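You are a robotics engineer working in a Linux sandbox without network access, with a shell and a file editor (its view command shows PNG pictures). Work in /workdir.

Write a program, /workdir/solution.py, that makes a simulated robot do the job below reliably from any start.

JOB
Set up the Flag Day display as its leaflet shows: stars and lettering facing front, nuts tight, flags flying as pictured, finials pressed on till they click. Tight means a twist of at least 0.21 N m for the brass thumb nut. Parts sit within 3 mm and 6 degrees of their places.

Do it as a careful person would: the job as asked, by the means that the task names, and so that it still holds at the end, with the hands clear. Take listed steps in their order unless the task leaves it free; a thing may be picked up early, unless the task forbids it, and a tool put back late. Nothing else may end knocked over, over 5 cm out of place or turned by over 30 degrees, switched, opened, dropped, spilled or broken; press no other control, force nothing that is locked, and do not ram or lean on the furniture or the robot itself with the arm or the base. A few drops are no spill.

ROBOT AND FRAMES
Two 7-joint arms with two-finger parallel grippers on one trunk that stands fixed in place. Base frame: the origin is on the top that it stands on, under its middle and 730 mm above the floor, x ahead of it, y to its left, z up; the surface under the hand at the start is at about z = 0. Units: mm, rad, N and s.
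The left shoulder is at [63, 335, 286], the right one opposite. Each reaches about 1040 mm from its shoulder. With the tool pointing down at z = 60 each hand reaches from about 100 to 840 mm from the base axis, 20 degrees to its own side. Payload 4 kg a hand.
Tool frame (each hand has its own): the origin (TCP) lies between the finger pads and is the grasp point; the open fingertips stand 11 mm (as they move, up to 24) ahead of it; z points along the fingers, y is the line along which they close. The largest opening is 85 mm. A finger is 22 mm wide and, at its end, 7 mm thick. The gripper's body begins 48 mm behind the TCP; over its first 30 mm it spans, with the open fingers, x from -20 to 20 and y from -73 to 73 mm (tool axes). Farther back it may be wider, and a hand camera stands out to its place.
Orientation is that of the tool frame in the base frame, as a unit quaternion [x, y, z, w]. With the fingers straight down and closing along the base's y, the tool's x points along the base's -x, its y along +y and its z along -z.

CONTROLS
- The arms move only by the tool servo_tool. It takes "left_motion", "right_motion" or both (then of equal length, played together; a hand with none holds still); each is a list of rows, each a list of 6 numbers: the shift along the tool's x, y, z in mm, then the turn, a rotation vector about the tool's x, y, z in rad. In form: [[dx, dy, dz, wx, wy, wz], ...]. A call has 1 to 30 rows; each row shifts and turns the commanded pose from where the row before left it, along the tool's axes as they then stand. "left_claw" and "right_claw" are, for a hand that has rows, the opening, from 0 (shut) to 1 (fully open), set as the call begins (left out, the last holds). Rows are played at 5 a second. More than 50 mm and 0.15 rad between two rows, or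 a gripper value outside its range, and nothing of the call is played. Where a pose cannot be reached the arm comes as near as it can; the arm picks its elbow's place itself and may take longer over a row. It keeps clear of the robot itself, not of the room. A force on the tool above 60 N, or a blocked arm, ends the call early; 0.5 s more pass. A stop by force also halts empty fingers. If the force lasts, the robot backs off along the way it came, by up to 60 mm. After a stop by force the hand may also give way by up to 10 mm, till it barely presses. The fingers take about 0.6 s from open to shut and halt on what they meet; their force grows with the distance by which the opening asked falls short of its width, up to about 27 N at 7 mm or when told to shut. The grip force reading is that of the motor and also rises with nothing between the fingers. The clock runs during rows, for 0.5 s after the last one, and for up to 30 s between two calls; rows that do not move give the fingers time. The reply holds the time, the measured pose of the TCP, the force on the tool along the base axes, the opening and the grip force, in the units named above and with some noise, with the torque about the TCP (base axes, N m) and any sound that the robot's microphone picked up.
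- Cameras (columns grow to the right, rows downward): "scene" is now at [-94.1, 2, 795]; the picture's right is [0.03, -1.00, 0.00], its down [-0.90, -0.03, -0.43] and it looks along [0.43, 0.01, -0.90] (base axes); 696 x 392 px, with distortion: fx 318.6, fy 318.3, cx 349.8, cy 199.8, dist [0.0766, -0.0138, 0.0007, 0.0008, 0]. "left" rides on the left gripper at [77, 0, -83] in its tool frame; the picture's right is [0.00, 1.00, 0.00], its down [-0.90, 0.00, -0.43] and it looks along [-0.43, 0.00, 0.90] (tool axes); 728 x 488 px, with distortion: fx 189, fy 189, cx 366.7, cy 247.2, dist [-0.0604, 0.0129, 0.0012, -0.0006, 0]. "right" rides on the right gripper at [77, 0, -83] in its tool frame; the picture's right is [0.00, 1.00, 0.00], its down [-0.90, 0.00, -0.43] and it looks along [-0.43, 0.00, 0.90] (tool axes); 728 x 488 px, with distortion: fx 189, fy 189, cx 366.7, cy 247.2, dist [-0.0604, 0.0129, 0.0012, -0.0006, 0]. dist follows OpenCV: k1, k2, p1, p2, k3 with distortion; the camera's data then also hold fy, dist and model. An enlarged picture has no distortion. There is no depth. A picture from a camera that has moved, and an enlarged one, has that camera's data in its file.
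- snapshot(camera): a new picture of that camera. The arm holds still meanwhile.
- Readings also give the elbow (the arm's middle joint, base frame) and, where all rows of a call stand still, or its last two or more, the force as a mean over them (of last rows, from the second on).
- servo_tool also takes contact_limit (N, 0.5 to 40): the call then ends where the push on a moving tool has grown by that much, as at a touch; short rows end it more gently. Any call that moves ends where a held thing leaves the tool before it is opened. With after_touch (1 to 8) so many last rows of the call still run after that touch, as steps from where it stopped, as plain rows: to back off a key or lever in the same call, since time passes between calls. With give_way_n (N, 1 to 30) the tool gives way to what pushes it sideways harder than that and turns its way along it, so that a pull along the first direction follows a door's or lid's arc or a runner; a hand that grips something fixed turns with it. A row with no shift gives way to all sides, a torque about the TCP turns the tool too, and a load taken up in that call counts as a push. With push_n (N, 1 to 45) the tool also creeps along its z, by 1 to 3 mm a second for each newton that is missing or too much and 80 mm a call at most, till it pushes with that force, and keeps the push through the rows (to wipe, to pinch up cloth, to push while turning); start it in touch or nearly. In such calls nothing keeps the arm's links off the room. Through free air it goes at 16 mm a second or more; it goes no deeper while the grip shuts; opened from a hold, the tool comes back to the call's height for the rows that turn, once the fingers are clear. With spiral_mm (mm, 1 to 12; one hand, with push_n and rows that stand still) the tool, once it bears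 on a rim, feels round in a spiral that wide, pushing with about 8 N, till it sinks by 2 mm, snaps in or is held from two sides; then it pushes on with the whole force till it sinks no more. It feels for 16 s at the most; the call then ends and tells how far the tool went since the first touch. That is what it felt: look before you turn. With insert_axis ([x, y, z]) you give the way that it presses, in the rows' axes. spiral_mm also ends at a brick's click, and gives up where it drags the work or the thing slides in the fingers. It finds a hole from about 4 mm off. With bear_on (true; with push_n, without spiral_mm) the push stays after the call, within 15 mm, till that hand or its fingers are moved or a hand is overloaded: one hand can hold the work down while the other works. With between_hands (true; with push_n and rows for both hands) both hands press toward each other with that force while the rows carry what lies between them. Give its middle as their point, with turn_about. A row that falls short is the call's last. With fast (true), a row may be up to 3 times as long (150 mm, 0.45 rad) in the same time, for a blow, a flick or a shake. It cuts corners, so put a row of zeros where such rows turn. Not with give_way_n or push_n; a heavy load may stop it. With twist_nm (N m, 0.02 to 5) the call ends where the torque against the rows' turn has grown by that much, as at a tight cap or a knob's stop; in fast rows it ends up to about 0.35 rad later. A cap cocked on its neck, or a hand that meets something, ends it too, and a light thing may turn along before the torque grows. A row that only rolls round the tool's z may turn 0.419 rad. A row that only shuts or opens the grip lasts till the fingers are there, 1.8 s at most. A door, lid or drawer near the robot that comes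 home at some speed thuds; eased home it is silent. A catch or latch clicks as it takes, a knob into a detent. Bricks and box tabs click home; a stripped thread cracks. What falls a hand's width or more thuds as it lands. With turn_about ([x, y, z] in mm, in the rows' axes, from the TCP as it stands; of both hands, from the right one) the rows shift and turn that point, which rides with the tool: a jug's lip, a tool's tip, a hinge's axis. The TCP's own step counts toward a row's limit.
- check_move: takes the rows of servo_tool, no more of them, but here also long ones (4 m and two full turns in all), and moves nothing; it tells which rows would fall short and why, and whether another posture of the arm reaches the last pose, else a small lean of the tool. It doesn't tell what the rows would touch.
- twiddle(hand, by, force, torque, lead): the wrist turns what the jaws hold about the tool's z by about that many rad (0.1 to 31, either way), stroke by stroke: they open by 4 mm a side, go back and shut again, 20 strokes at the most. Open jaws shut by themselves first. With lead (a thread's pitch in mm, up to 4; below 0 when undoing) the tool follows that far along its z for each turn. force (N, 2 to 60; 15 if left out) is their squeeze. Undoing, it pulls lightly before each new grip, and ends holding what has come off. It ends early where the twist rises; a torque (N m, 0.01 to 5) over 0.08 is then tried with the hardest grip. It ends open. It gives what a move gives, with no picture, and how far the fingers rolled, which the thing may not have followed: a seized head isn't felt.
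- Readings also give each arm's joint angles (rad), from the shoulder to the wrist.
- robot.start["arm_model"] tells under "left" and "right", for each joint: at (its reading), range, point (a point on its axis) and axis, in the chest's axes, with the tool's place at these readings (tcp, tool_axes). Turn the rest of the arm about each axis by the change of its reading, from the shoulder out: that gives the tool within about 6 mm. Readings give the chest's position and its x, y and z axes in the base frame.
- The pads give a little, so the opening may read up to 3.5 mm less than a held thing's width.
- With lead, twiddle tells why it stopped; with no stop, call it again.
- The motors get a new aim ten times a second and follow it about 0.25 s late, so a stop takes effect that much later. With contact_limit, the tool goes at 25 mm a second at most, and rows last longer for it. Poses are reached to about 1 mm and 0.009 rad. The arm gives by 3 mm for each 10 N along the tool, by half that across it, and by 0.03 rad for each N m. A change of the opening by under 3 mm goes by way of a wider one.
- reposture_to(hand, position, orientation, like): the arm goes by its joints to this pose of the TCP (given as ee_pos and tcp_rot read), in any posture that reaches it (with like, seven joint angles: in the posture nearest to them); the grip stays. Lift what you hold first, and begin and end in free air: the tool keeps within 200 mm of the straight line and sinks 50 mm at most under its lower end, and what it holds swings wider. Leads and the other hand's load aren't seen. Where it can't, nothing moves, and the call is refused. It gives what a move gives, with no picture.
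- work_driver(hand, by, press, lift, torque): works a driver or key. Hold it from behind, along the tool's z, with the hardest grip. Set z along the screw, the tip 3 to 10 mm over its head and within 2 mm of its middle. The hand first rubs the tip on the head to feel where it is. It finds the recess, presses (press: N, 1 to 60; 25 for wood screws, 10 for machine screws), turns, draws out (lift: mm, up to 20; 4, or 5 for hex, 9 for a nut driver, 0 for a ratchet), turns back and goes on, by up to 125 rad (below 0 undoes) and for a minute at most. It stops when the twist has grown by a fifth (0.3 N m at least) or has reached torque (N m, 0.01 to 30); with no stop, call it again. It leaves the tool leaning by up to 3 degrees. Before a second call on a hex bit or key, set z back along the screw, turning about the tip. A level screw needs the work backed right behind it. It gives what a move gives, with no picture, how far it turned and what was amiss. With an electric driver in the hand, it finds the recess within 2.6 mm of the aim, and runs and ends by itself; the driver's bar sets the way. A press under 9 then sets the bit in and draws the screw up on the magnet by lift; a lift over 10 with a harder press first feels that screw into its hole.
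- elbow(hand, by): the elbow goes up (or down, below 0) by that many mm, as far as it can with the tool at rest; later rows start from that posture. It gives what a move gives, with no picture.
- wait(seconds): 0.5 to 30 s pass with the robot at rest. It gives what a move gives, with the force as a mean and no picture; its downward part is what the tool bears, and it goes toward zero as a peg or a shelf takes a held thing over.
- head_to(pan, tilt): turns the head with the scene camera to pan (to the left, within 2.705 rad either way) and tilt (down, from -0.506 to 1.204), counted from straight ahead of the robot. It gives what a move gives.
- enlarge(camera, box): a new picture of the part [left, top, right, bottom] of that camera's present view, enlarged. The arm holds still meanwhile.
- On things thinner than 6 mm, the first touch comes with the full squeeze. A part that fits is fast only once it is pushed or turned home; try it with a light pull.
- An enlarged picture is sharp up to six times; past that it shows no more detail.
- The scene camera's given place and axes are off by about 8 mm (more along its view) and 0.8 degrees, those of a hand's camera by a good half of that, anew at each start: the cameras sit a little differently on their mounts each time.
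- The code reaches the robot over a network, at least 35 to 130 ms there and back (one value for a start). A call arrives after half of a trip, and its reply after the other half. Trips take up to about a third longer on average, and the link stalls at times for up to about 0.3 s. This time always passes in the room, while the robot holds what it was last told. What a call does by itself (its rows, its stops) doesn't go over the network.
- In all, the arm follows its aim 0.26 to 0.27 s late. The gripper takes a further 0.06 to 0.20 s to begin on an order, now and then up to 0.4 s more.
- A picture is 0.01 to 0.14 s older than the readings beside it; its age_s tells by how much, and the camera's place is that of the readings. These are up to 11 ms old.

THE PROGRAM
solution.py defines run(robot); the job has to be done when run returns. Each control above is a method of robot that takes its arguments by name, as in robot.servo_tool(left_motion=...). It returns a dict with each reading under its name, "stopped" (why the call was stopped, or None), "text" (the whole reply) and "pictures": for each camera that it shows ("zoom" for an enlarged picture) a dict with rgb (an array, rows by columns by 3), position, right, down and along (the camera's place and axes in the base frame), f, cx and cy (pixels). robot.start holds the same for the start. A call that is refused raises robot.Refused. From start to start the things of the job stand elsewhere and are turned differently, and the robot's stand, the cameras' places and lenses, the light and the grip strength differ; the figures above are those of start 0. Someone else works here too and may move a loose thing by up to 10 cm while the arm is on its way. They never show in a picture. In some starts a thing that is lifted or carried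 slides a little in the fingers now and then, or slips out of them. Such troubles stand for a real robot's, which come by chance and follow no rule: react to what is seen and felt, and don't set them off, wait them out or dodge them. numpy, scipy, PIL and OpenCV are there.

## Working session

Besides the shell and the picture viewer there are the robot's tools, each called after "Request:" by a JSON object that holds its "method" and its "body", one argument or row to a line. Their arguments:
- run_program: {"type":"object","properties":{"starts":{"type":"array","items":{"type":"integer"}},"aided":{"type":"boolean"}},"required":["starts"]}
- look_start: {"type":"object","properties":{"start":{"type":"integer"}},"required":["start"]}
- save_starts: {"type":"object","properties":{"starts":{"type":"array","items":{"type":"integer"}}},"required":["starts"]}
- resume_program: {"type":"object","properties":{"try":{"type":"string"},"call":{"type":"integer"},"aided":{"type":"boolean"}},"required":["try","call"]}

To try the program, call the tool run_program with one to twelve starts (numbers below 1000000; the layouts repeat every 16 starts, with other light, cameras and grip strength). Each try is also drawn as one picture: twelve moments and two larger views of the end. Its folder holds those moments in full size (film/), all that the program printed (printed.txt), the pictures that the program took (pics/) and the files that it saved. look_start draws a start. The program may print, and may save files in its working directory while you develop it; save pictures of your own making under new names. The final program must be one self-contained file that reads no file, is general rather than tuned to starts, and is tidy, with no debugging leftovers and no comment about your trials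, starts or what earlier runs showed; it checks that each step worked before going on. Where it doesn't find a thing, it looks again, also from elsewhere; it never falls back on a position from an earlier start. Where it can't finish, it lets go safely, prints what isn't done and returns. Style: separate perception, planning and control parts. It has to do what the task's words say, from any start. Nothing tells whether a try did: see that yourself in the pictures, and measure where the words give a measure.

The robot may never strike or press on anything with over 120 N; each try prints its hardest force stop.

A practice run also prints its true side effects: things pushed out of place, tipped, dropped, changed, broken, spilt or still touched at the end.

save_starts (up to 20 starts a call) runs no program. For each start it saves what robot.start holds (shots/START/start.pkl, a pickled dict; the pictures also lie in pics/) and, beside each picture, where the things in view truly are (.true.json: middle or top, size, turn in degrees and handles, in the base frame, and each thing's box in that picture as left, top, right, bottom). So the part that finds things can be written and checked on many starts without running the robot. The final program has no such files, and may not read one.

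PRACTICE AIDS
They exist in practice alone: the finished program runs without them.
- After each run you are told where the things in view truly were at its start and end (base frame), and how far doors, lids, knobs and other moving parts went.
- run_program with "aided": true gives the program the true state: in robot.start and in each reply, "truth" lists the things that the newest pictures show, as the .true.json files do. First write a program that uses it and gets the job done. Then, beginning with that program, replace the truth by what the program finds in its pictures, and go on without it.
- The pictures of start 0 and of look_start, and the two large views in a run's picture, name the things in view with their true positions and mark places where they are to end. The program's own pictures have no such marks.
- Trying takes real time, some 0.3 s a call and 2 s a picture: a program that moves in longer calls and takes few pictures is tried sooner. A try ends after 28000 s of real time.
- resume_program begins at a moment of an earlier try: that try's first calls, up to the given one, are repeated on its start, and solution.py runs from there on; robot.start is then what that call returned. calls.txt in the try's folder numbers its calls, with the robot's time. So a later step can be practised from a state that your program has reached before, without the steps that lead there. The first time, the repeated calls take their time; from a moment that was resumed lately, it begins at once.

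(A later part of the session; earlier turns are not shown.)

```bash
cd /workdir && wc -l src/*.py && cat src/a_models.py
```

```text
   346 src/a_models.py
   592 src/b_perception.py
   541 src/c_planning.py
   217 src/d_control.py
   692 src/e_job.py
  2388 total
"""Sets up the Flag Day display in the order of its leaflet.

Parts of this file: geometry, models of the kit, perception, planning, control, the job.
Lengths are in mm and angles in rad; a pose is a 4 x 4 matrix, in the base frame unless said otherwise.
"""
from contextlib import suppress
from dataclasses import dataclass, field, replace
from functools import cached_property
from itertools import product

import cv2
import numpy as np
from scipy.optimize import linear_sum_assignment
from scipy.spatial.transform import Rotation

# ======================================================================================
# Geometry
# ======================================================================================

X, Y, Z = np.eye(3)
DEG = np.pi / 180


def frame(position=(0, 0, 0), rotation=np.eye(3)):
    pose = np.eye(4)
    pose[:3, :3], pose[:3, 3] = rotation, position
    return pose


def shift(x=0.0, y=0.0, z=0.0):
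    return frame((x, y, z))


def turn(vector):
    return frame(rotation=cv2.Rodrigues(np.asarray(vector, float))[0])


def nudge(twist):
    """The pose for three shifts and a rotation vector."""
    return shift(*twist[:3]) @ turn(twist[3:6])


def inverse(pose):
    return frame(-pose[:3, :3].T @ pose[:3, 3], pose[:3, :3].T)


def carry(pose, points):
    return np.asarray(points, float) @ pose[:3, :3].T + pose[:3, 3]


def carry_each(poses, points):
    """The points as each of the poses carries them: an array of poses by points by 3."""
    return points @ poses[:, :3, :3].transpose(0, 2, 1) + poses[:, None, :3, 3]


def rotation_vector(pose):
    return Rotation.from_matrix(pose[:3, :3]).as_rotvec()


def angle_between(a, b):
    return np.linalg.norm(rotation_vector(inverse(a) @ b))


def distance(a, b):
    return np.linalg.norm(a[:3, 3] - b[:3, 3])


def blend(a, b, share):
    """The pose at that share of the straight way from a to b."""
    rotation = (a @ turn(share * rotation_vector(inverse(a) @ b)))[:3, :3]
    return frame(a[:3, 3] + share * (b[:3, 3] - a[:3, 3]), rotation)


def from_axes(position, axes):
    left, _, right = np.linalg.svd(np.transpose(axes))
    return frame(position, left @ right)


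def on_table(x, y, yaw=0.0):
    return shift(x, y) @ turn(yaw * Z)


def heading(pose):
    return np.arctan2(pose[1, 0], pose[0, 0])


def upright(pose):
    return pose[2, 2] > 0.65


def unit(vector):
    return vector / (np.linalg.norm(vector, axis=-1, keepdims=True) + 1e-12)


@dataclass(eq=False)
class Box:
    pose: np.ndarray
    half: np.ndarray

    @staticmethod
    def spanning(xs, ys, zs):
        ends = np.array([xs, ys, zs], float)
        return Box(frame(ends.mean(axis=1)), np.abs(ends[:, 1] - ends[:, 0]) / 2)

    @staticmethod
    def along(start, end, radius):
        """The box around a link."""
        axis = unit(end - start)
        side = unit(np.cross(axis, (0.01, 1.0, 0.0)))
        pose = from_axes((start + end) / 2, (side, np.cross(axis, side), axis))
        return Box(pose, radius + Z * np.linalg.norm(end - start) / 2)

    def moved(self, pose):
        return type(self)(pose @ self.pose, self.half)

    def corners(self):
        return carry(self.pose, np.array(list(product((-1, 1), repeat=3))) * self.half)

    def gaps(self, points):
        """How far the points lie outside the box; below zero inside it."""
        return signed_length(np.abs(carry(inverse(self.pose), points)) - self.half)

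    def crossing(self, eye, points):
        """At which shares of the way from the eye to each point the ray enters and leaves the box."""
        back = inverse(self.pose)
        start = carry(back, eye)
        ray = carry(back, points) - start + 1e-9
        a, b = (-self.half - start) / ray, (self.half - start) / ray
        return np.minimum(a, b).max(axis=1), np.minimum(np.maximum(a, b).min(axis=1), 0.995)

    def hides(self, eye, points):
        enter, leave = self.crossing(eye, points)
        return (0 < enter) & (enter < leave)


class Drum(Box):
    """The cylinder about y that fits into the box."""

    def gaps(self, points):
        local = carry(inverse(self.pose), points)
        beyond = np.stack([np.hypot(local[..., 0], local[..., 2]), np.abs(local[..., 1])], axis=-1) - self.half[:2]
        return signed_length(beyond)

    def hides(self, eye, points):
        shares = np.linspace(*self.crossing(eye, points), 12, axis=1)
        inside = self.gaps(eye + shares[..., None] * (points - eye)[:, None]) < 0
        return super().hides(eye, points) & inside.any(axis=1)


def signed_length(beyond):
    return np.linalg.norm(np.maximum(beyond, 0), axis=-1) + np.minimum(beyond.max(axis=-1), 0)


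def ring(radius, z=0.0, count=36):
    angle = np.linspace(0, 2 * np.pi, count, endpoint=False)
    return np.c_[radius * np.cos(angle), radius * np.sin(angle), np.full(count, z)]


def oblong(dx, dy):
    return np.array([(-dx, -dy, 0), (dx, -dy, 0), (dx, dy, 0), (-dx, dy, 0)], float)


def lathe(*profile, count=36):
    """The points of a convex body of revolution, from (z, radius) pairs."""
    return np.vstack([ring(radius, z, count) for z, radius in profile])


def block(xs, ys, zs):
    return Box.spanning(xs, ys, zs).corners()


def balls(radius, xs, ys, zs):
    return np.array([(*centre, radius) for centre in product(xs, ys, zs)], float)


# ======================================================================================
# Models of the kit, the room and the hand
# A part's origin is the middle of its underside; x runs to the display's right, y to its back.
# ======================================================================================

FOOT_TOP, PLINTH_HEIGHT, EAR_HEIGHT, DOME_RADIUS = 17.8, 12.0, 14.0, 64.0
STUD_X, STUD_Y, STUD_TOP, STUD_HOLE = 98.0, 12.0, 54.0, 3.65
SLOT_Y, SLOT_HALF, SLOT_DEPTH = -40.0, (50.6, 3.3), 12.0
PLAQUE_HALF, PLAQUE_HEIGHT, HOLDER_FLOOR, HOLDER_TOP = 50.0, 42.0, 5.0, 16.0
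NUT_HEIGHT, THREAD_LENGTH, THREAD_PITCH, TIGHT = 14.0, 7.3, 1.0, 0.21
FINIAL_HEIGHT, FINIAL_SOCKET = 34.0, 10.0
STAFF_RADIUS, SOCKET_RADIUS, SOCKET_DEPTH, RACK_FLOOR, RACK_TOP = 4.0, 4.2, 30.0, 10.0, 36.0
STAFF_LENGTH = {"white": 180.0, "blue": 165.0, "red": 150.0}
BANNER_LENGTH, BANNER_HEIGHT, BANNER_DROP = 74.0, 48.0, 16.0
SAG = 2 * DEG       # a flag leans this much towards its banner, in the rack and in its socket
RACK_PITCH, RACK_ORDER = 56.0, ("white", "blue", "blue", "red", "red")
LEAFLET_HALF, LEAFLET_SLANT, LEAFLET_LEAN = 210.0, 297.0, 25 * DEG

# The arch's sockets in the leaflet's order: staff colour, lean to the right, y. Banners fly to the side they lean to.
SOCKETS = [("white", 0.0, 15.0), ("blue", 22 * DEG, 0.0), ("blue", -22 * DEG, 0.0),
           ("red", 44 * DEG, -15.0), ("red", -44 * DEG, -15.0)]


def socket_mouth(lean, y):
    """A socket's mouth in the arch's frame, with z out of the socket and x the way its banner flies."""
    return shift(y=y) @ turn(lean * Y) @ shift(z=DOME_RADIUS) @ turn((np.pi if lean < 0 else 0.0) * Z)


def sagged(pose, pivot):
    """A flag's pose once it has leant over about that height of its staff."""
    return pose @ shift(z=pivot) @ turn(SAG * Y) @ shift(z=-pivot)


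def finial_seat(colour):
    """Where a finial sits, in the frame of the flag of that colour."""
    return shift(z=STAFF_LENGTH[colour] - FINIAL_SOCKET)


def rack_slot(number):
    """Where a flag stands in the rack, whose origin is under the first flag and whose x is the way the banners fly."""
    return sagged(shift(0, -number * RACK_PITCH, RACK_FLOOR), 100)


@dataclass(eq=False)
class Shape:
    """What a kind of thing looks like and how much room it takes, in its own frame."""
    name: str
    colour: str
    pieces: list                                    # convex point sets that make up its outline
    boxes: list                                     # its bulk as an obstacle
    balls: np.ndarray = None                        # its bulk when carried
    holes: list = field(default_factory=list)       # rims of dark holes, anticlockwise seen from outside
    creases: list = field(default_factory=list)     # rims of faces that show within the outline, likewise
    rests: list = field(default_factory=lambda: [np.eye(4)])   # the ways it can lie on the table
    period: float = 2 * np.pi                       # the turn about z after which its outline repeats

    @cached_property
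    def points(self):
        return np.vstack(self.pieces)


def foot_shape():
    slot, top = oblong(*SLOT_HALF) + (0, SLOT_Y, FOOT_TOP), oblong(125, 55) + (0, 0, FOOT_TOP)
    studs = [Box.spanning((x - 3, x + 3), (STUD_Y - 3, STUD_Y + 3), (FOOT_TOP, STUD_TOP)) for x in (-STUD_X, STUD_X)]
    body = Box.spanning((-125, 125), (-55, 55), (0, FOOT_TOP))
    return Shape("foot", "iron", [body.corners()], [body] + studs, holes=[slot], creases=[top], period=np.pi)


def stud_holes(z):
    return [ring(STUD_HOLE, z) + (x, 0, 0) for x in (-STUD_X, STUD_X)]


def plinth_shape():
    body = Box.spanning((-116, 116), (-29, 29), (0, PLINTH_HEIGHT))
    return Shape("plinth", "red", [body.corners()], [body], balls(7, np.linspace(-110, 110, 15), (-23, 0, 23), [7]),
                 stud_holes(PLINTH_HEIGHT), period=np.pi)


def arch_shape():
    angle = np.linspace(0, np.pi, 41)
    dome = np.array([(DOME_RADIUS * np.cos(a), y, DOME_RADIUS * np.sin(a)) for a in angle for y in (-27, 27)])
    ears = Box.spanning((-112, 112), (-18, 18), (0, EAR_HEIGHT))
    drum = Drum(np.eye(4), np.array([DOME_RADIUS, 27, DOME_RADIUS]))
    sockets = [carry(socket_mouth(lean, y), ring(SOCKET_RADIUS, -1.8)) for _, lean, y in SOCKETS]
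    bulk = np.vstack([balls(8, np.linspace(-105, 105, 15), (-11, 11), [8]), balls(14, (-48, -16, 16, 48), (-14, 14), [15]),
                      balls(24, (-20, 20), [0], [38])])
    return Shape("arch", "blue", [dome, ears.corners()], [ears, drum], bulk, stud_holes(EAR_HEIGHT) + sockets,
                 period=np.pi)


def nut_shape():
    wheel = carry(turn(15 * DEG * Z), lathe((3.3, 14), (NUT_HEIGHT - 0.3, 14), (NUT_HEIGHT, 13.7), count=12))
    return Shape("nut", "gold", [wheel], [Box.spanning((-12, 12), (-12, 12), (0, NUT_HEIGHT))],
                 balls(7, (-6, 6), (-6, 6), [7]), period=30 * DEG)


def plaque_shape(hidden=0.0):
    body = Box.spanning((-50, 50), (-3, 3), (hidden, PLAQUE_HEIGHT))
    return Shape("plaque", "white", [body.corners()], [body], balls(4, np.linspace(-46, 46, 9), [0], (4, 21, 38)),
                 rests=[shift(z=HOLDER_FLOOR)], period=np.pi)


def flag_shape(colour):
    top, r = STAFF_LENGTH[colour], STAFF_RADIUS
    staff = lathe((0, 2.45), (0.4, 3.2), (1.5, r), (top - 1.5, r), (top - 0.4, 3.2), (top, 2.45))
    low, high = top - BANNER_DROP - BANNER_HEIGHT, top - BANNER_DROP
    boxes = [Box.spanning((-r, r), (-r, r), (0, top)), Box.spanning((r, r + BANNER_LENGTH), (-1, 1), (low, high))]
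    bulk = np.vstack([balls(r, [0], [0], np.linspace(r, top - r, 16)),
                      balls(4, np.linspace(12, BANNER_LENGTH, 6), [0], np.linspace(low + 4, high - 4, 4))])
    return Shape(colour + " flag", colour, [staff], boxes, bulk, creases=[ring(2.45, top)], rests=[shift(z=RACK_FLOOR)])


def finial_shape():
    pieces = [lathe((0, 7.5), (13.5, 7.5), (15, 5.5)),
              lathe((16, 5.5), (18, 7.3), (20, 8.0), (23, 7.4), (27, 5.4), (31, 3.1), (FINIAL_HEIGHT, 1.0))]
    return Shape("finial", "gold", pieces, [Box.spanning((-7, 7), (-7, 7), (0, FINIAL_HEIGHT))],
                 balls(7, [0], [0], (7, 17, 27)), period=0.0)


def leaflet_shape():
    sheet = Box.spanning((-LEAFLET_HALF, LEAFLET_HALF), (0, 3), (0, LEAFLET_SLANT)).moved(turn(-LEAFLET_LEAN * X))
    prop = Box.spanning((-LEAFLET_HALF, LEAFLET_HALF), (70, 190), (0, 150))
    return Shape("leaflet", "white", [sheet.corners()], [sheet, prop])


FOOT, PLINTH, ARCH, NUT, FINIAL, LEAFLET = (make() for make in (foot_shape, plinth_shape, arch_shape, nut_shape,
                                                                finial_shape, leaflet_shape))
PLAQUE, PLAQUE_IN_HOLDER = plaque_shape(), plaque_shape(HOLDER_TOP - HOLDER_FLOOR)
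FLAGS = {colour: flag_shape(colour) for colour in STAFF_LENGTH}
FALLEN_FINIAL = replace(FINIAL, rests=[shift(z=7.5) @ turn(88.6 * DEG * Y)])
PART_OF = {PLAQUE_IN_HOLDER: PLAQUE, FALLEN_FINIAL: FINIAL}

KIT = {PLINTH: 1, ARCH: 1, NUT: 2, PLAQUE: 1, FINIAL: 5} | {shape: RACK_ORDER.count(colour) for colour, shape in FLAGS.items()}

RACK = Box.spanning((-27, 21), (-4 * RACK_PITCH - 33, 33), (0, RACK_TOP))
HOLDER = Box.spanning((-62, 62), (-18, 18), (0, HOLDER_TOP))

TOOL_DOWN = turn(np.pi * Y)
FULL_OPENING, WRIST_BACK, CAMERA_AT = 85.0, 309.0, (77.0, 0.0, -83.0)
TRUNK = [Box.spanning((-50, 50), (-50, 50), (0, 45)), Box.spanning((-110, 92), (-27, 27), (60, 112)),
         Box.spanning((-18, 18), (-18, 18), (0, 720)).moved(shift(-8, 0, 110) @ turn(-16 * DEG * Y)),
         Box.spanning((-220, -50), (-70, 70), (740, 900))]


def fingertip(opening):
    """How far the fingertips stand ahead of the TCP."""
    return np.interp(opening, (0, 15, 29, 45, 59, 72, 85), (24.3, 24.4, 23.7, 21.8, 19.0, 15.5, 11.0))


def hand_balls(opening):
    """The bulk of the gripper with its cameras, in the tool frame."""
    tip, y = fingertip(opening), opening / 2

    def pair(radius, xs, side, zs):
        return balls(radius, xs, (-side, side), zs)

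    return np.vstack([pair(3.5, (-7.5, 0, 7.5), y + 3.5, [tip - 3.5]), pair(6, (-5, 5), y + 6, (tip - 11, tip - 21, tip - 31)),
                      pair(9, (-4, 4), y + 19, [tip - 48]), pair(9, (-9, 9), y + 4, [tip - 50]),
                      pair(13, [0], 31 + 0.65 * y, [tip - 65]), pair(14, [0], 45 + y / 3, [-68]), pair(21, [0], 14, [-69]),
                      pair(17, [-42], 10, (-93, -114)), pair(25, [81], 8, [-101]), pair(27, [55], 26, [-160]),
                      balls(41, [0], [0], (-108, -140))])


def hand_boxes(opening):
    """What the hand hides from its own camera, in the tool frame."""
    tip, y = fingertip(opening), opening / 2
    boxes = [Box.spanning((-21, 21), (-45, 45), (-85, -48))]
    for side in (-1, 1):
        boxes.append(Box.spanning((-12, 12), (side * (y + 0.3), side * (y + 13)), (tip - 40, tip + 0.7)))
        boxes.append(Box.spanning((-19, 19), (side * (y + 0.3), side * (y + 40)), (-80, tip - 33)))
    return boxes
```

```bash
cd /workdir && cat src/e_job.py | sed -n 1,430p
```

```text
# ======================================================================================
# The job
# ======================================================================================

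def around(pose, points, margin):
    """The points as the pose carries them, spread out by the margin."""
    return np.vstack([carry(pose, points) + margin * way for way in np.vstack([np.eye(3), -np.eye(3)])])


def square(centre, half, top=0.0):
    return block((centre[0] - half, centre[0] + half), (centre[1] - half, centre[1] + half), (0, top))


class Workplace:
    """The robot at its table: gets the hands about and keeps what is known of the room up to date."""

    def __init__(self, robot):
        self.link = Link(robot)
        self.head, self.hands = Head(self.link), {side: Hand(self.link, side) for side in ("left", "right")}
        self.hand = None        # the hand that is at work; the other one is parked
        self.searches = 0       # how often a part has gone missing
        columns = [hand.arm.boxes(hand.posture)[0] for hand in self.hands.values()]
        self.room = Room(columns, min(-430.0, self.hands["right"].rightmost() - 12))

    # ---- Getting about ----

    def obstacles(self, hand=None):
        other = next(other for other in self.hands.values() if other is not (hand or self.hand))
        return self.room.boxes() + other.arm.boxes(other.posture)

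    def travel(self, goal, posture):
        self.hand.travel(goal, posture, self.obstacles())

    def park(self, hand):
        if np.abs(hand.posture - hand.arm.parked)[:6].max() > 0.1:
            hand.travel(hand.arm.forward(hand.arm.parked[None])[0][0], hand.arm.parked, self.obstacles(hand))

    def take_over(self, side):
        """Brings that hand into play."""
        if self.hand is not self.hands[side]:
            if self.hand:
                self.park(self.hand)
            self.hand = self.hands[side]
        if not self.hand.calibrated:
            self.calibrate()

    def go_to_view(self, target, span, **wishes):
        if not self.hand.load:
            self.hand.set_fingers(FULL_OPENING)
        tool, posture, cost = best_viewpoint(self.hand.arm, target, span, self.hand.bulk(), self.obstacles(), **wishes)
        if not np.isfinite(cost):
            raise Setback("no place to look from")
        self.travel(tool, posture)

    # ---- Looking ----

    def look(self, points, screens=()):
        """A view from the working hand that knows what stands in the way."""
        fixed = TRUNK + [leaflet.boxes()[0] for leaflet in self.room.leaflets] + self.room.columns
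        return self.hand.look(points, fixed + list(screens))

    def find_foot(self):
        """Finds the foot and the leaflets with the head's camera."""
        for pan in (-0.15, 0.3, -0.6):
            view = self.head.look(pan)
            leaflets = [Thing(LEAFLET, pose) for pose in find_leaflets(view)]
            view.screens = TRUNK + [box for hand in self.hands.values() for box in hand.arm.boxes(hand.posture)]
            view.screens += [leaflet.boxes()[0] for leaflet in leaflets]
            fits = [fit for _, fit in find_on_table(view, [FOOT], lambda point: 100 < point[0] < 650)]
            if fits and leaflets:
                self.room.foot, self.room.leaflets = Thing(FOOT, max(fits, key=lambda fit: fit.count).pose), leaflets
                return
        raise Setback("the foot is not in sight")

    def calibrate(self):
        """Measures where the hand's camera really sits, and where the foot is, from views around the foot."""
        hand, foot, views = self.hand, self.room.foot, []
        span = max([260] + [box.corners()[:, 2].max() + 170 for box in boxes_of(self.room.mounted)])
        for offset, azimuth in ((0, -90), (-75, 180), (75, 180), (0, 90)):
            self.go_to_view(foot.pose[:3, 3] + offset * Y, span, azimuth=azimuth * DEG)
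            if hand.camera.wood is None:
                hand.look()
            views.append(self.look(around(foot.pose, FOOT.points, 30), boxes_of(self.room.mounted)))
        guesses = [fit.pose for view in views[1:3] for _, fit in find_on_table(view, [FOOT])] if not self.room.mounted else []
        guess = min(guesses, key=lambda pose: distance(pose, foot.pose), default=foot.pose)
        fit, mount = fit_mount(views, hand.mount, guess)
        for view in views:
            view.pose = view.tool @ mount
        pose = face_by_holes(FOOT, views, fit.pose) if not self.room.mounted else fit.pose
        if not fit.holds(0.6) or pose is None:
            raise Setback("the foot is not clear in the pictures")
        fit, hand.mount = fit_mount(views, mount, pose)
        trace("calibrated", fit.pose, fit)
        hand.calibrated = True
        self.room.move_foot(fit.pose)

    def refind_display(self):
        """Looks from two sides whether the foot, with what is mounted on it, has been moved, and where to."""
        def refined(pose):
            for view, screens in zip(views, fixed):
                view.screens = screens + [box.moved(pose @ inverse(foot.pose)) for box in boxes_of(self.room.mounted)]
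            return fit_on_table(FOOT, views, pose, 6)

        foot, views = self.room.foot, []
        span, asides = (320, (-0.7, 0.7)) if self.hand.load in (PLINTH, ARCH) else (400, (0.0,))    # these block the view ahead
        for azimuth in (-90, 90):
            self.go_to_view(foot.pose[:3, 3], span, azimuth=azimuth * DEG, asides=asides)
            views.append(self.look(square(foot.pose[:3, 3], 230), self.hand.load_boxes()))
        fixed, top = [view.screens for view in views], [foot, *self.room.mounted[:2]][-1]
        raised = replace(top.shape, rests=[shift(z=top.pose[2, 3])])
        found = [fit.pose for view in views for _, fit in find_on_table(view, [raised], lambda point: np.linalg.norm(point - top.pose[:3, 3]) < 170)]
        found = [min((pose, pose @ turn(np.pi * Z)), key=lambda option: angle_between(option, top.pose)) for pose in found]
        fit = max((refined(pose @ inverse(top.pose) @ foot.pose) for pose in [top.pose] + found), key=lambda option: option.score)
        trace("display", inverse(foot.pose) @ fit.pose, fit, show=(views[0], FOOT, fit.pose))
        if fit.holds(0.7) and np.linalg.norm(carry(fit.pose, FOOT.points) - carry(foot.pose, FOOT.points), axis=1).max() > 2:
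            self.room.move_foot(fit.pose)

    def on_free_table(self, point):
        behind = any(y > 0 and abs(x) < LEAFLET_HALF for x, y, _ in (carry(inverse(leaflet.pose), point) for leaflet in self.room.leaflets))
        near = 30 < point[0] < 720 and point[1] < self.room.foot.pose[1, 3] + 500
        return near and not behind and self.room.foot.boxes()[0].gaps(point) > 5

    def note(self, outline, fit, view):
        """Enters a loose part that was seen, or sharpens what is known of it."""
        shape, pose = PART_OF.get(outline, outline), fit.pose
        if shape is ARCH:
            pose = face_by_holes(ARCH, [view], pose)
        if outline is PLAQUE_IN_HOLDER:
            pose = face_by_lettering([view], pose) if fit.holds(0.85, 0.6) and fit.count > 22 else None
        same = [thing for thing in self.room.known(shape) if np.linalg.norm(thing.middle() - Thing(shape, fit.pose).middle()) < 16]
        certainty = fit.score - 100 * (outline is FALLEN_FINIAL)     # from afar, one that stands can look as if it lay
        if pose is not None and all(thing.certainty < certainty for thing in same):
            self.room.loose = [thing for thing in self.room.loose if thing not in same] + [Thing(shape, pose, certainty, outline)]
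            if shape is PLAQUE:
                self.room.stands[HOLDER] = self.room.known(PLAQUE)[0].pose @ shift(z=-HOLDER_FLOOR)

    def scan(self, centre, azimuth=None):
        """Looks at the table around that spot and notes the loose parts on it."""
        self.go_to_view(centre * (1, 1, 0), 330, azimuth=azimuth)
        view = self.look(square(centre, 170), boxes_of(self.room.mounted))
        for outlines in ([PLINTH], [ARCH], [NUT, FINIAL] + [FALLEN_FINIAL] * (self.searches > 0), [PLAQUE_IN_HOLDER]):
            if self.room.missing(PART_OF.get(outlines[-1], outlines[-1]), self.room.mounted):
                for outline, fit in find_on_table(view, outlines, self.on_free_table):
                    trace("seen", outline.name, fit.pose, fit)
                    self.note(outline, fit, view)

    def scan_rack(self):
        centre, views = self.room.foot.pose[:3, 3] - 270 * Y, []
        for dx in (90, -90):
            self.go_to_view(centre + (dx, 110, 100), 300, azimuth=-90 * DEG)
            views.append(self.look(square(centre, 190, 190), boxes_of(self.room.mounted)))
        rack = find_rack(views, np.arange(60, 620, 2.0), np.arange(centre[1] - 220, centre[1] + 150, 2.0))
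        if len(filled_slots(views, rack)) < 3:      # too few staffs to tell where the rack stands
            rack = self.room.stands.get(RACK)
        if rack is None:
            raise Setback("the rack of flags is not in sight")
        slots = filled_slots(views, rack)
        trace("rack", rack, slots)
        self.room.loose = [thing for thing in self.room.loose if thing.shape not in FLAGS.values()]
        self.room.loose += [Thing(FLAGS[RACK_ORDER[k]], rack @ rack_slot(k)) for k in slots]
        self.room.stands[RACK] = rack
        beyond = RACK.moved(rack).corners()[:, 1].min() - BANNER_LENGTH
        edge = find_table_edge(views, np.arange(beyond - 250, beyond, 2.0))
        trace("edge", edge, beyond)
        self.room.right_limit = min(self.room.right_limit, beyond - 30 if edge is None else edge + 5)

    def search(self, shapes, near, most=None):
        """Scans the table from that spot outwards, and from two sides, till all parts of these shapes are known."""
        foot = self.room.foot.pose[:3, 3]
        spots = [np.array([x, foot[1] + dy, 0.0]) for x, dy in product((190, 420), (-220, -20, 180, 380))]
        spots = [near] + sorted(spots, key=lambda spot: np.linalg.norm(spot - near))
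        for azimuth, spot in list(product((2.0 * self.searches or None, 2.0 * self.searches + np.pi / 2), spots))[:most]:
            if any(self.room.missing(shape, self.room.things()) for shape in shapes):
                with suppress(Setback):
                    self.scan(spot, azimuth)

    def survey(self):
        for hand in self.hands.values():
            self.park(hand)
        self.find_foot()
        self.take_over("right")
        foot = self.room.foot.pose[:3, 3]
        for dx, dy in ((110, 0), (-130, 0), (-40, 250)):
            self.scan(foot + (dx, dy, 0))
        self.scan_rack()
        self.search((PLINTH, ARCH, NUT, PLAQUE, FINIAL), foot + (-100, 100, 0), most=6)
        for thing in self.room.things():
            trace(thing.shape.name, thing.pose, thing.certainty)

    def look_again(self, shape, near):
        """Looks for a missing part: near that spot, and everywhere if there is no other one to go on with."""
        self.searches += 1
        if shape in FLAGS.values():
            self.scan_rack()
        else:
            self.search([shape], near, most=2 if self.room.known(shape) else None)

    def sight_flag(self, step, finial=None):
        """Where the flag of that step really is and how its banner flies; None if it, or the finial on it, is not there."""
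        flag = Thing(step.shape, sagged(step.goal(), SOCKET_DEPTH / 2))
        banner, normal = flag.boxes()[1], self.room.foot.pose[:3, 1]
        top = carry(flag.pose @ finial_seat(flag.shape.colour), FINIAL.points)
        screens = boxes_of(thing for thing in self.room.mounted if thing not in (step.thing, finial))
        for attempt in range(3):
            if attempt or not self.hand.sees(np.vstack([banner.corners(), top]), normal):
                azimuth = (None, 90 * DEG, -90 * DEG)[attempt]
                self.go_to_view(banner.pose[:3, 3], 190 + 40 * attempt, azimuth=azimuth, across=normal, asides=(0.0, -0.8, 0.8))
            view = self.look(np.vstack([around(flag.pose, flag.shape.points, 15), around(np.eye(4), top, 8), banner.corners()]), screens)
            fits = fit_crowned_staff(flag.shape, view, flag.pose) if finial else [fit_mounted_staff(flag.shape, view, flag.pose)]
            pose, agreement = find_banner(flag.shape, view, fits[0].pose)
            trace("flag", *fits, inverse(flag.pose) @ pose, agreement, show=(view, flag.shape, fits[0].pose))
            if all(fit.holds(0.4) for fit in fits) and agreement > 0.45:
                return pose
        return None


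class Handling:
    """Takes one part, in the working hand, from where it lies to the seat of its step."""

    def __init__(self, place, step):
        self.place, self.room, self.hand = place, place.room, place.hand
        self.step, self.shape = step, step.shape
        self.like = np.eye(4)       # how the part is to be turned in its seat, among the turns that are alike
        self.correction = np.eye(4)     # takes the seat to where the hand's camera sees it
        self.source = None          # the part as it lay
        self.taken_at = None        # the tool's pose when it took the part
        self.way_out = Z            # the way the hand came in

    def goal(self):
        return self.correction @ self.step.goal() @ self.like

    def offset(self):
        """Where the held part is, in the frame of its seat."""
        return inverse(self.goal()) @ self.hand.held

    def tool_for(self, offset):
        return self.goal() @ offset @ inverse(self.hand.in_hand)

    # ---- Taking and letting go ----

    def fetch(self, plan):
        hand, thing = self.hand, plan.thing
        hand.set_fingers(self.step.width + self.step.play)
        self.place.travel(plan.pick.hover, plan.pick.posture)
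        self.room.loose.remove(thing)
        view = self.place.look(around(thing.pose, self.shape.points, 12), boxes_of(self.room.mounted))
        if self.shape in FLAGS.values() and upright(thing.pose):
            view.screens += self.room.stand_boxes() + thing.boxes()[1:]
            fit, needed = fit_staff(self.shape, view, plan.pick.part, -150, 0.008), 0.55
        else:
            fit, needed = fit_on_table(thing.outline or self.shape, [view], plan.pick.part, 8), 0.62
        trace("pick", self.step.name, plan.pick.part, fit, show=(view, self.shape, fit.pose))
        if not fit.holds(needed) or distance(fit.pose, thing.pose) > 8:
            raise Setback(f"the part for the {self.step.name} is not where it was")
        goal, self.way_out = fit.pose @ plan.grip, unit(plan.pick.hover[:3, 3] - (plan.pick.part @ plan.grip)[:3, 3])
        hand.feel_towards(goal, 6.0)
        if distance(hand.tool, goal) > 4:
            raise Setback(f"the fingers met something on their way to the part for the {self.step.name}")
        hand.squeeze()
        if not hand.holds(self.step.width):
            raise Setback(f"the fingers missed the part for the {self.step.name}")
        self.source, self.taken_at = replace(thing, pose=fit.pose), hand.tool
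        hand.load, hand.in_hand = self.shape, frame((inverse(hand.tool) @ goal)[:3, 3] * (1, 0, 1)) @ inverse(plan.grip)
        hand.move_by(self.source.way_out(), 10.0)

    def let_go(self):
        self.hand.set_fingers(max(self.step.width, self.hand.opening) + 5)
        self.hand.load = None
        self.hand.move_by(HOVER * self.way_out)

    def put_back(self):
        """Sets the held part down where it was taken from."""
        back = Handling(self.place, self.step.towards(self.source.pose))
        back.hover()
        if back.step.entry > 1:
            back.enter(np.eye(4), 4.0)
        self.hand.feel_towards(back.tool_for(shift(z=-8)), 4.0, 1.5)
        back.let_go()
        self.room.loose.append(replace(self.source, pose=back.goal()))

    def set_down(self):
        """Lowers the part, as it is held, onto a free spot of the table."""
        hand, bulk = self.hand, self.hand.bulk()
        lowest = (carry(hand.tool, bulk[:, :3])[:, 2] - bulk[:, 3]).min()
        tools = np.array([shift(*(spot - hand.held[:3, 3])[:2], 30 - lowest) @ hand.tool for spot in self.room.free_spots()])
        costs, postures = rate(hand.arm, tools[:, None], bulk, self.place.obstacles())
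        if not np.isfinite(costs.min()):
            raise DeadEnd(f"there is no room to set the {self.step.name} down")
        self.place.travel(tools[costs.argmin()], postures[costs.argmin()])
        hand.feel_towards(shift(z=-45) @ hand.aim, 3.0, 2.0)
        self.way_out = Z
        self.let_go()

    # ---- Measuring ----

    def measure_grip(self, slide=2.0):
        """Measures how the part sits in the fingers; slide is how far it may have slid along its own z.
        Returns how far that is from what was thought."""
        hand, shape, before = self.hand, self.shape, self.hand.held
        if not hand.holds(self.step.width):
            raise Setback(f"the {self.step.name} slipped out of the fingers")
        pads, screens = carry(hand.tool, (fingertip(self.step.width) - 8) * Z), boxes_of(self.room.mounted)
        sight = around(before, shape.points, 12)
        if shape in FLAGS.values():
            screens.append(Box.spanning((-12, 12), (-6, 6), (-20, 24)).moved(hand.tool))
            sight = around(before, np.outer((0, 90), Z), 26)
        view = self.place.look(sight, screens)
        fit = locate_held(shape, view, view.tool @ hand.in_hand, pads, slide)
        trace("in hand", inverse(view.tool @ hand.in_hand) @ fit.pose, fit, show=(view, shape, fit.pose))
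        if fit.holds(0.5):
            hand.in_hand = inverse(view.tool) @ fit.pose
        return np.linalg.norm(carry(hand.held, shape.points) - carry(before, shape.points), axis=1).max()

    def measure_base(self):
        """Measures the part that this one goes on, in the same pose of the hand. Returns whether it is plainly in its place."""
        if not self.step.base:
            return True
        base, seat = self.step.base.thing, self.step.goal()
        screens = self.hand.load_boxes()
        screens += boxes_of(thing for thing in self.room.mounted if thing is not base and (base.shape is FOOT or thing.shape is not PLINTH))
        if base.shape in FLAGS.values():
            view = self.place.look(carry(seat, block((-25, 25), (-25, 25), (-60, 30))), screens + base.boxes()[1:])
            fit, play = fit_staff(base.shape, view, base.pose, SOCKET_DEPTH / 2, 0.003), 11.0
        else:
            view = self.place.look(around(base.pose, base.shape.points, 10), screens)
            fit, play = fit_pose(base.shape, [view], base.pose, base.pose, (1, 1, 0, 0, 0, 0.01), 4), 2.2
        trace("base", (inverse(seat) @ fit.pose @ inverse(base.pose) @ seat)[:3, 3], fit, show=(view, base.shape, fit.pose))
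        near = distance(fit.pose @ inverse(base.pose) @ seat, seat) < play
        self.correction = fit.pose @ inverse(base.pose) if near and fit.holds(0.5) else np.eye(4)
        return near and fit.holds(0.65)

    def hover(self, tried=None):
        """Brings the held part over its seat, and measures both there."""
        doubted = False
        for _ in range(5):
            reach = plan_hover(self.hand.arm, self.step, inverse(self.hand.in_hand), self.place.obstacles(), tried)
            self.like, self.way_out = inverse(self.step.goal()) @ reach.part, self.step.goal()[:3, 2]
            self.place.travel(reach.hover, reach.posture)
            moved = self.measure_grip()
            if self.taken_at is not None and self.shape in FLAGS.values() and moved < 4:
                self.source.pose = self.taken_at @ self.hand.in_hand
            self.taken_at = None
            if moved > 7:
                continue
            if self.measure_base() or doubted:
                return
            self.place.refind_display()
            doubted = True
        raise Setback(f"the {self.step.name} cannot be brought over its seat")

    # ---- Seating ----

    def enter(self, stance, depth, rounds=(2, 8, 14)):
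        """Feels the held part, in that pose relative to its seat, into the seat's mouth and that much deeper.
        rounds tells how many spots are tried from one measuring to the next."""
        hand, mouth = self.hand, self.step.entry

        def tool_at(height):
            return self.tool_for(stance @ shift(*search.aim, height))

        for number, pecks in enumerate(rounds):
            if number:
                hand.move_by(18 * self.way_out)
                self.measure_grip(0.4)
                self.measure_base()
            search = HoleSearch()
            hand.feel_towards(tool_at(mouth + 3), 4.0)
            for peck in range(pecks):
                top = tool_at((inverse(stance) @ self.offset())[2, 3] + 1.5 * (peck > 0))
                rows = rows_between(hand.aim, top, 3.0) + [STILL] + rows_between(top, tool_at(mouth - depth - 2.5), 0.8)
                hand.play(rows[:29] + [STILL], contact_limit=3.0)
                *spot, height = (inverse(stance) @ self.offset())[:3, 3]
                trace("enter", search.aim, inverse(stance) @ self.offset())
                if not hand.holds(self.step.width):
                    raise Setback(f"the {self.step.name} slipped out of the fingers")
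                if height < mouth - depth:
                    hand.in_hand = hand.in_hand @ shift(*-(spot + search.aim) / 2)
                    return
                search.missed_at(np.array(spot))
            if abs(mouth - height) > 0.9:
                hand.in_hand = hand.in_hand @ shift(z=mouth - height)
        raise Setback(f"the {self.step.name} does not go in")

    def touch_off(self):
        """Touches the top of the stud beside the nut's bore, which tells how far the nut stands out of the fingers."""
        hand, mouth, beside = self.hand, self.step.entry, frame(4 * self.hand.tool[:3, 1])
        hand.feel_towards(beside @ self.tool_for(shift(z=mouth + 4)), 3.0)
        if not hand.feel_towards(beside @ self.tool_for(shift(z=mouth - 6)), 2.5, 0.8)["stopped"]:
            raise Setback(f"the stud for the {self.step.name} is not felt")
        trace("touch off", self.offset())
        hand.in_hand = hand.in_hand @ shift(z=mouth - self.offset()[2, 3])
        hand.move_by(4 * self.way_out)
        self.measure_grip(0.1)

    def slide_home(self):
        for force in (4.0, 6.0, 10.0, 14.0, 14.0):
            if self.offset()[2, 3] > 6:
                self.hand.feel_towards(self.tool_for(shift(z=3)), force + 2, 2.5)
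            touched = self.hand.feel_towards(self.tool_for(shift(z=min(self.offset()[2, 3], 0) - 5)), force, 0.8)["stopped"]
            trace("home", self.offset())
            if touched and self.offset()[2, 3] < 2.5:
                return
            if self.offset()[2, 3] < -8:
                break
        if not touched or self.offset()[2, 3] > 9:
            raise Setback(f"the {self.step.name} does not come home")

    def slot_in(self):
        """Sets the plaque in with its held end first, and draws that end against the end of the slot."""
        hand, end = self.hand, np.sign(inverse(self.hand.in_hand)[0, 3]) * X

        def slanted(inset, height, angle):
            return frame((PLAQUE_HALF - inset) * end + height * Z) @ turn(angle * np.cross(Z, end)) @ frame(-PLAQUE_HALF * end)

        self.enter(slanted(6, 0, 6 * DEG), 4.0)
        for height, angle in ((5, 6 * DEG), (1, 0.0)):
            inset = PLAQUE_HALF - carry(inverse(self.goal()) @ hand.aim @ hand.in_hand, PLAQUE_HALF * end) @ end
            hand.feel_towards(self.tool_for(slanted(inset + 0.5, height, angle)), 4.0, 1.0)
            touched = hand.feel_towards(frame((inset + 5) * self.goal()[:3, :3] @ end) @ hand.aim, 2.5, 0.8)["stopped"]
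            trace("drawn", self.offset())
        if not touched or self.offset()[2, 3] > 4:
            raise Setback(f"the {self.step.name} does not settle in its slot")

    def press_on(self):
        """Presses the finial on till it clicks: as it is held, and if it slides in the fingers, on its point."""
        hand, clicks = self.hand, self.place.link.clicks
        for depth, force in ((5.5, 11.0), (9.0, 7.0)):
            hand.feel_towards(self.tool_for(shift(z=-depth)), force, 0.8)
```

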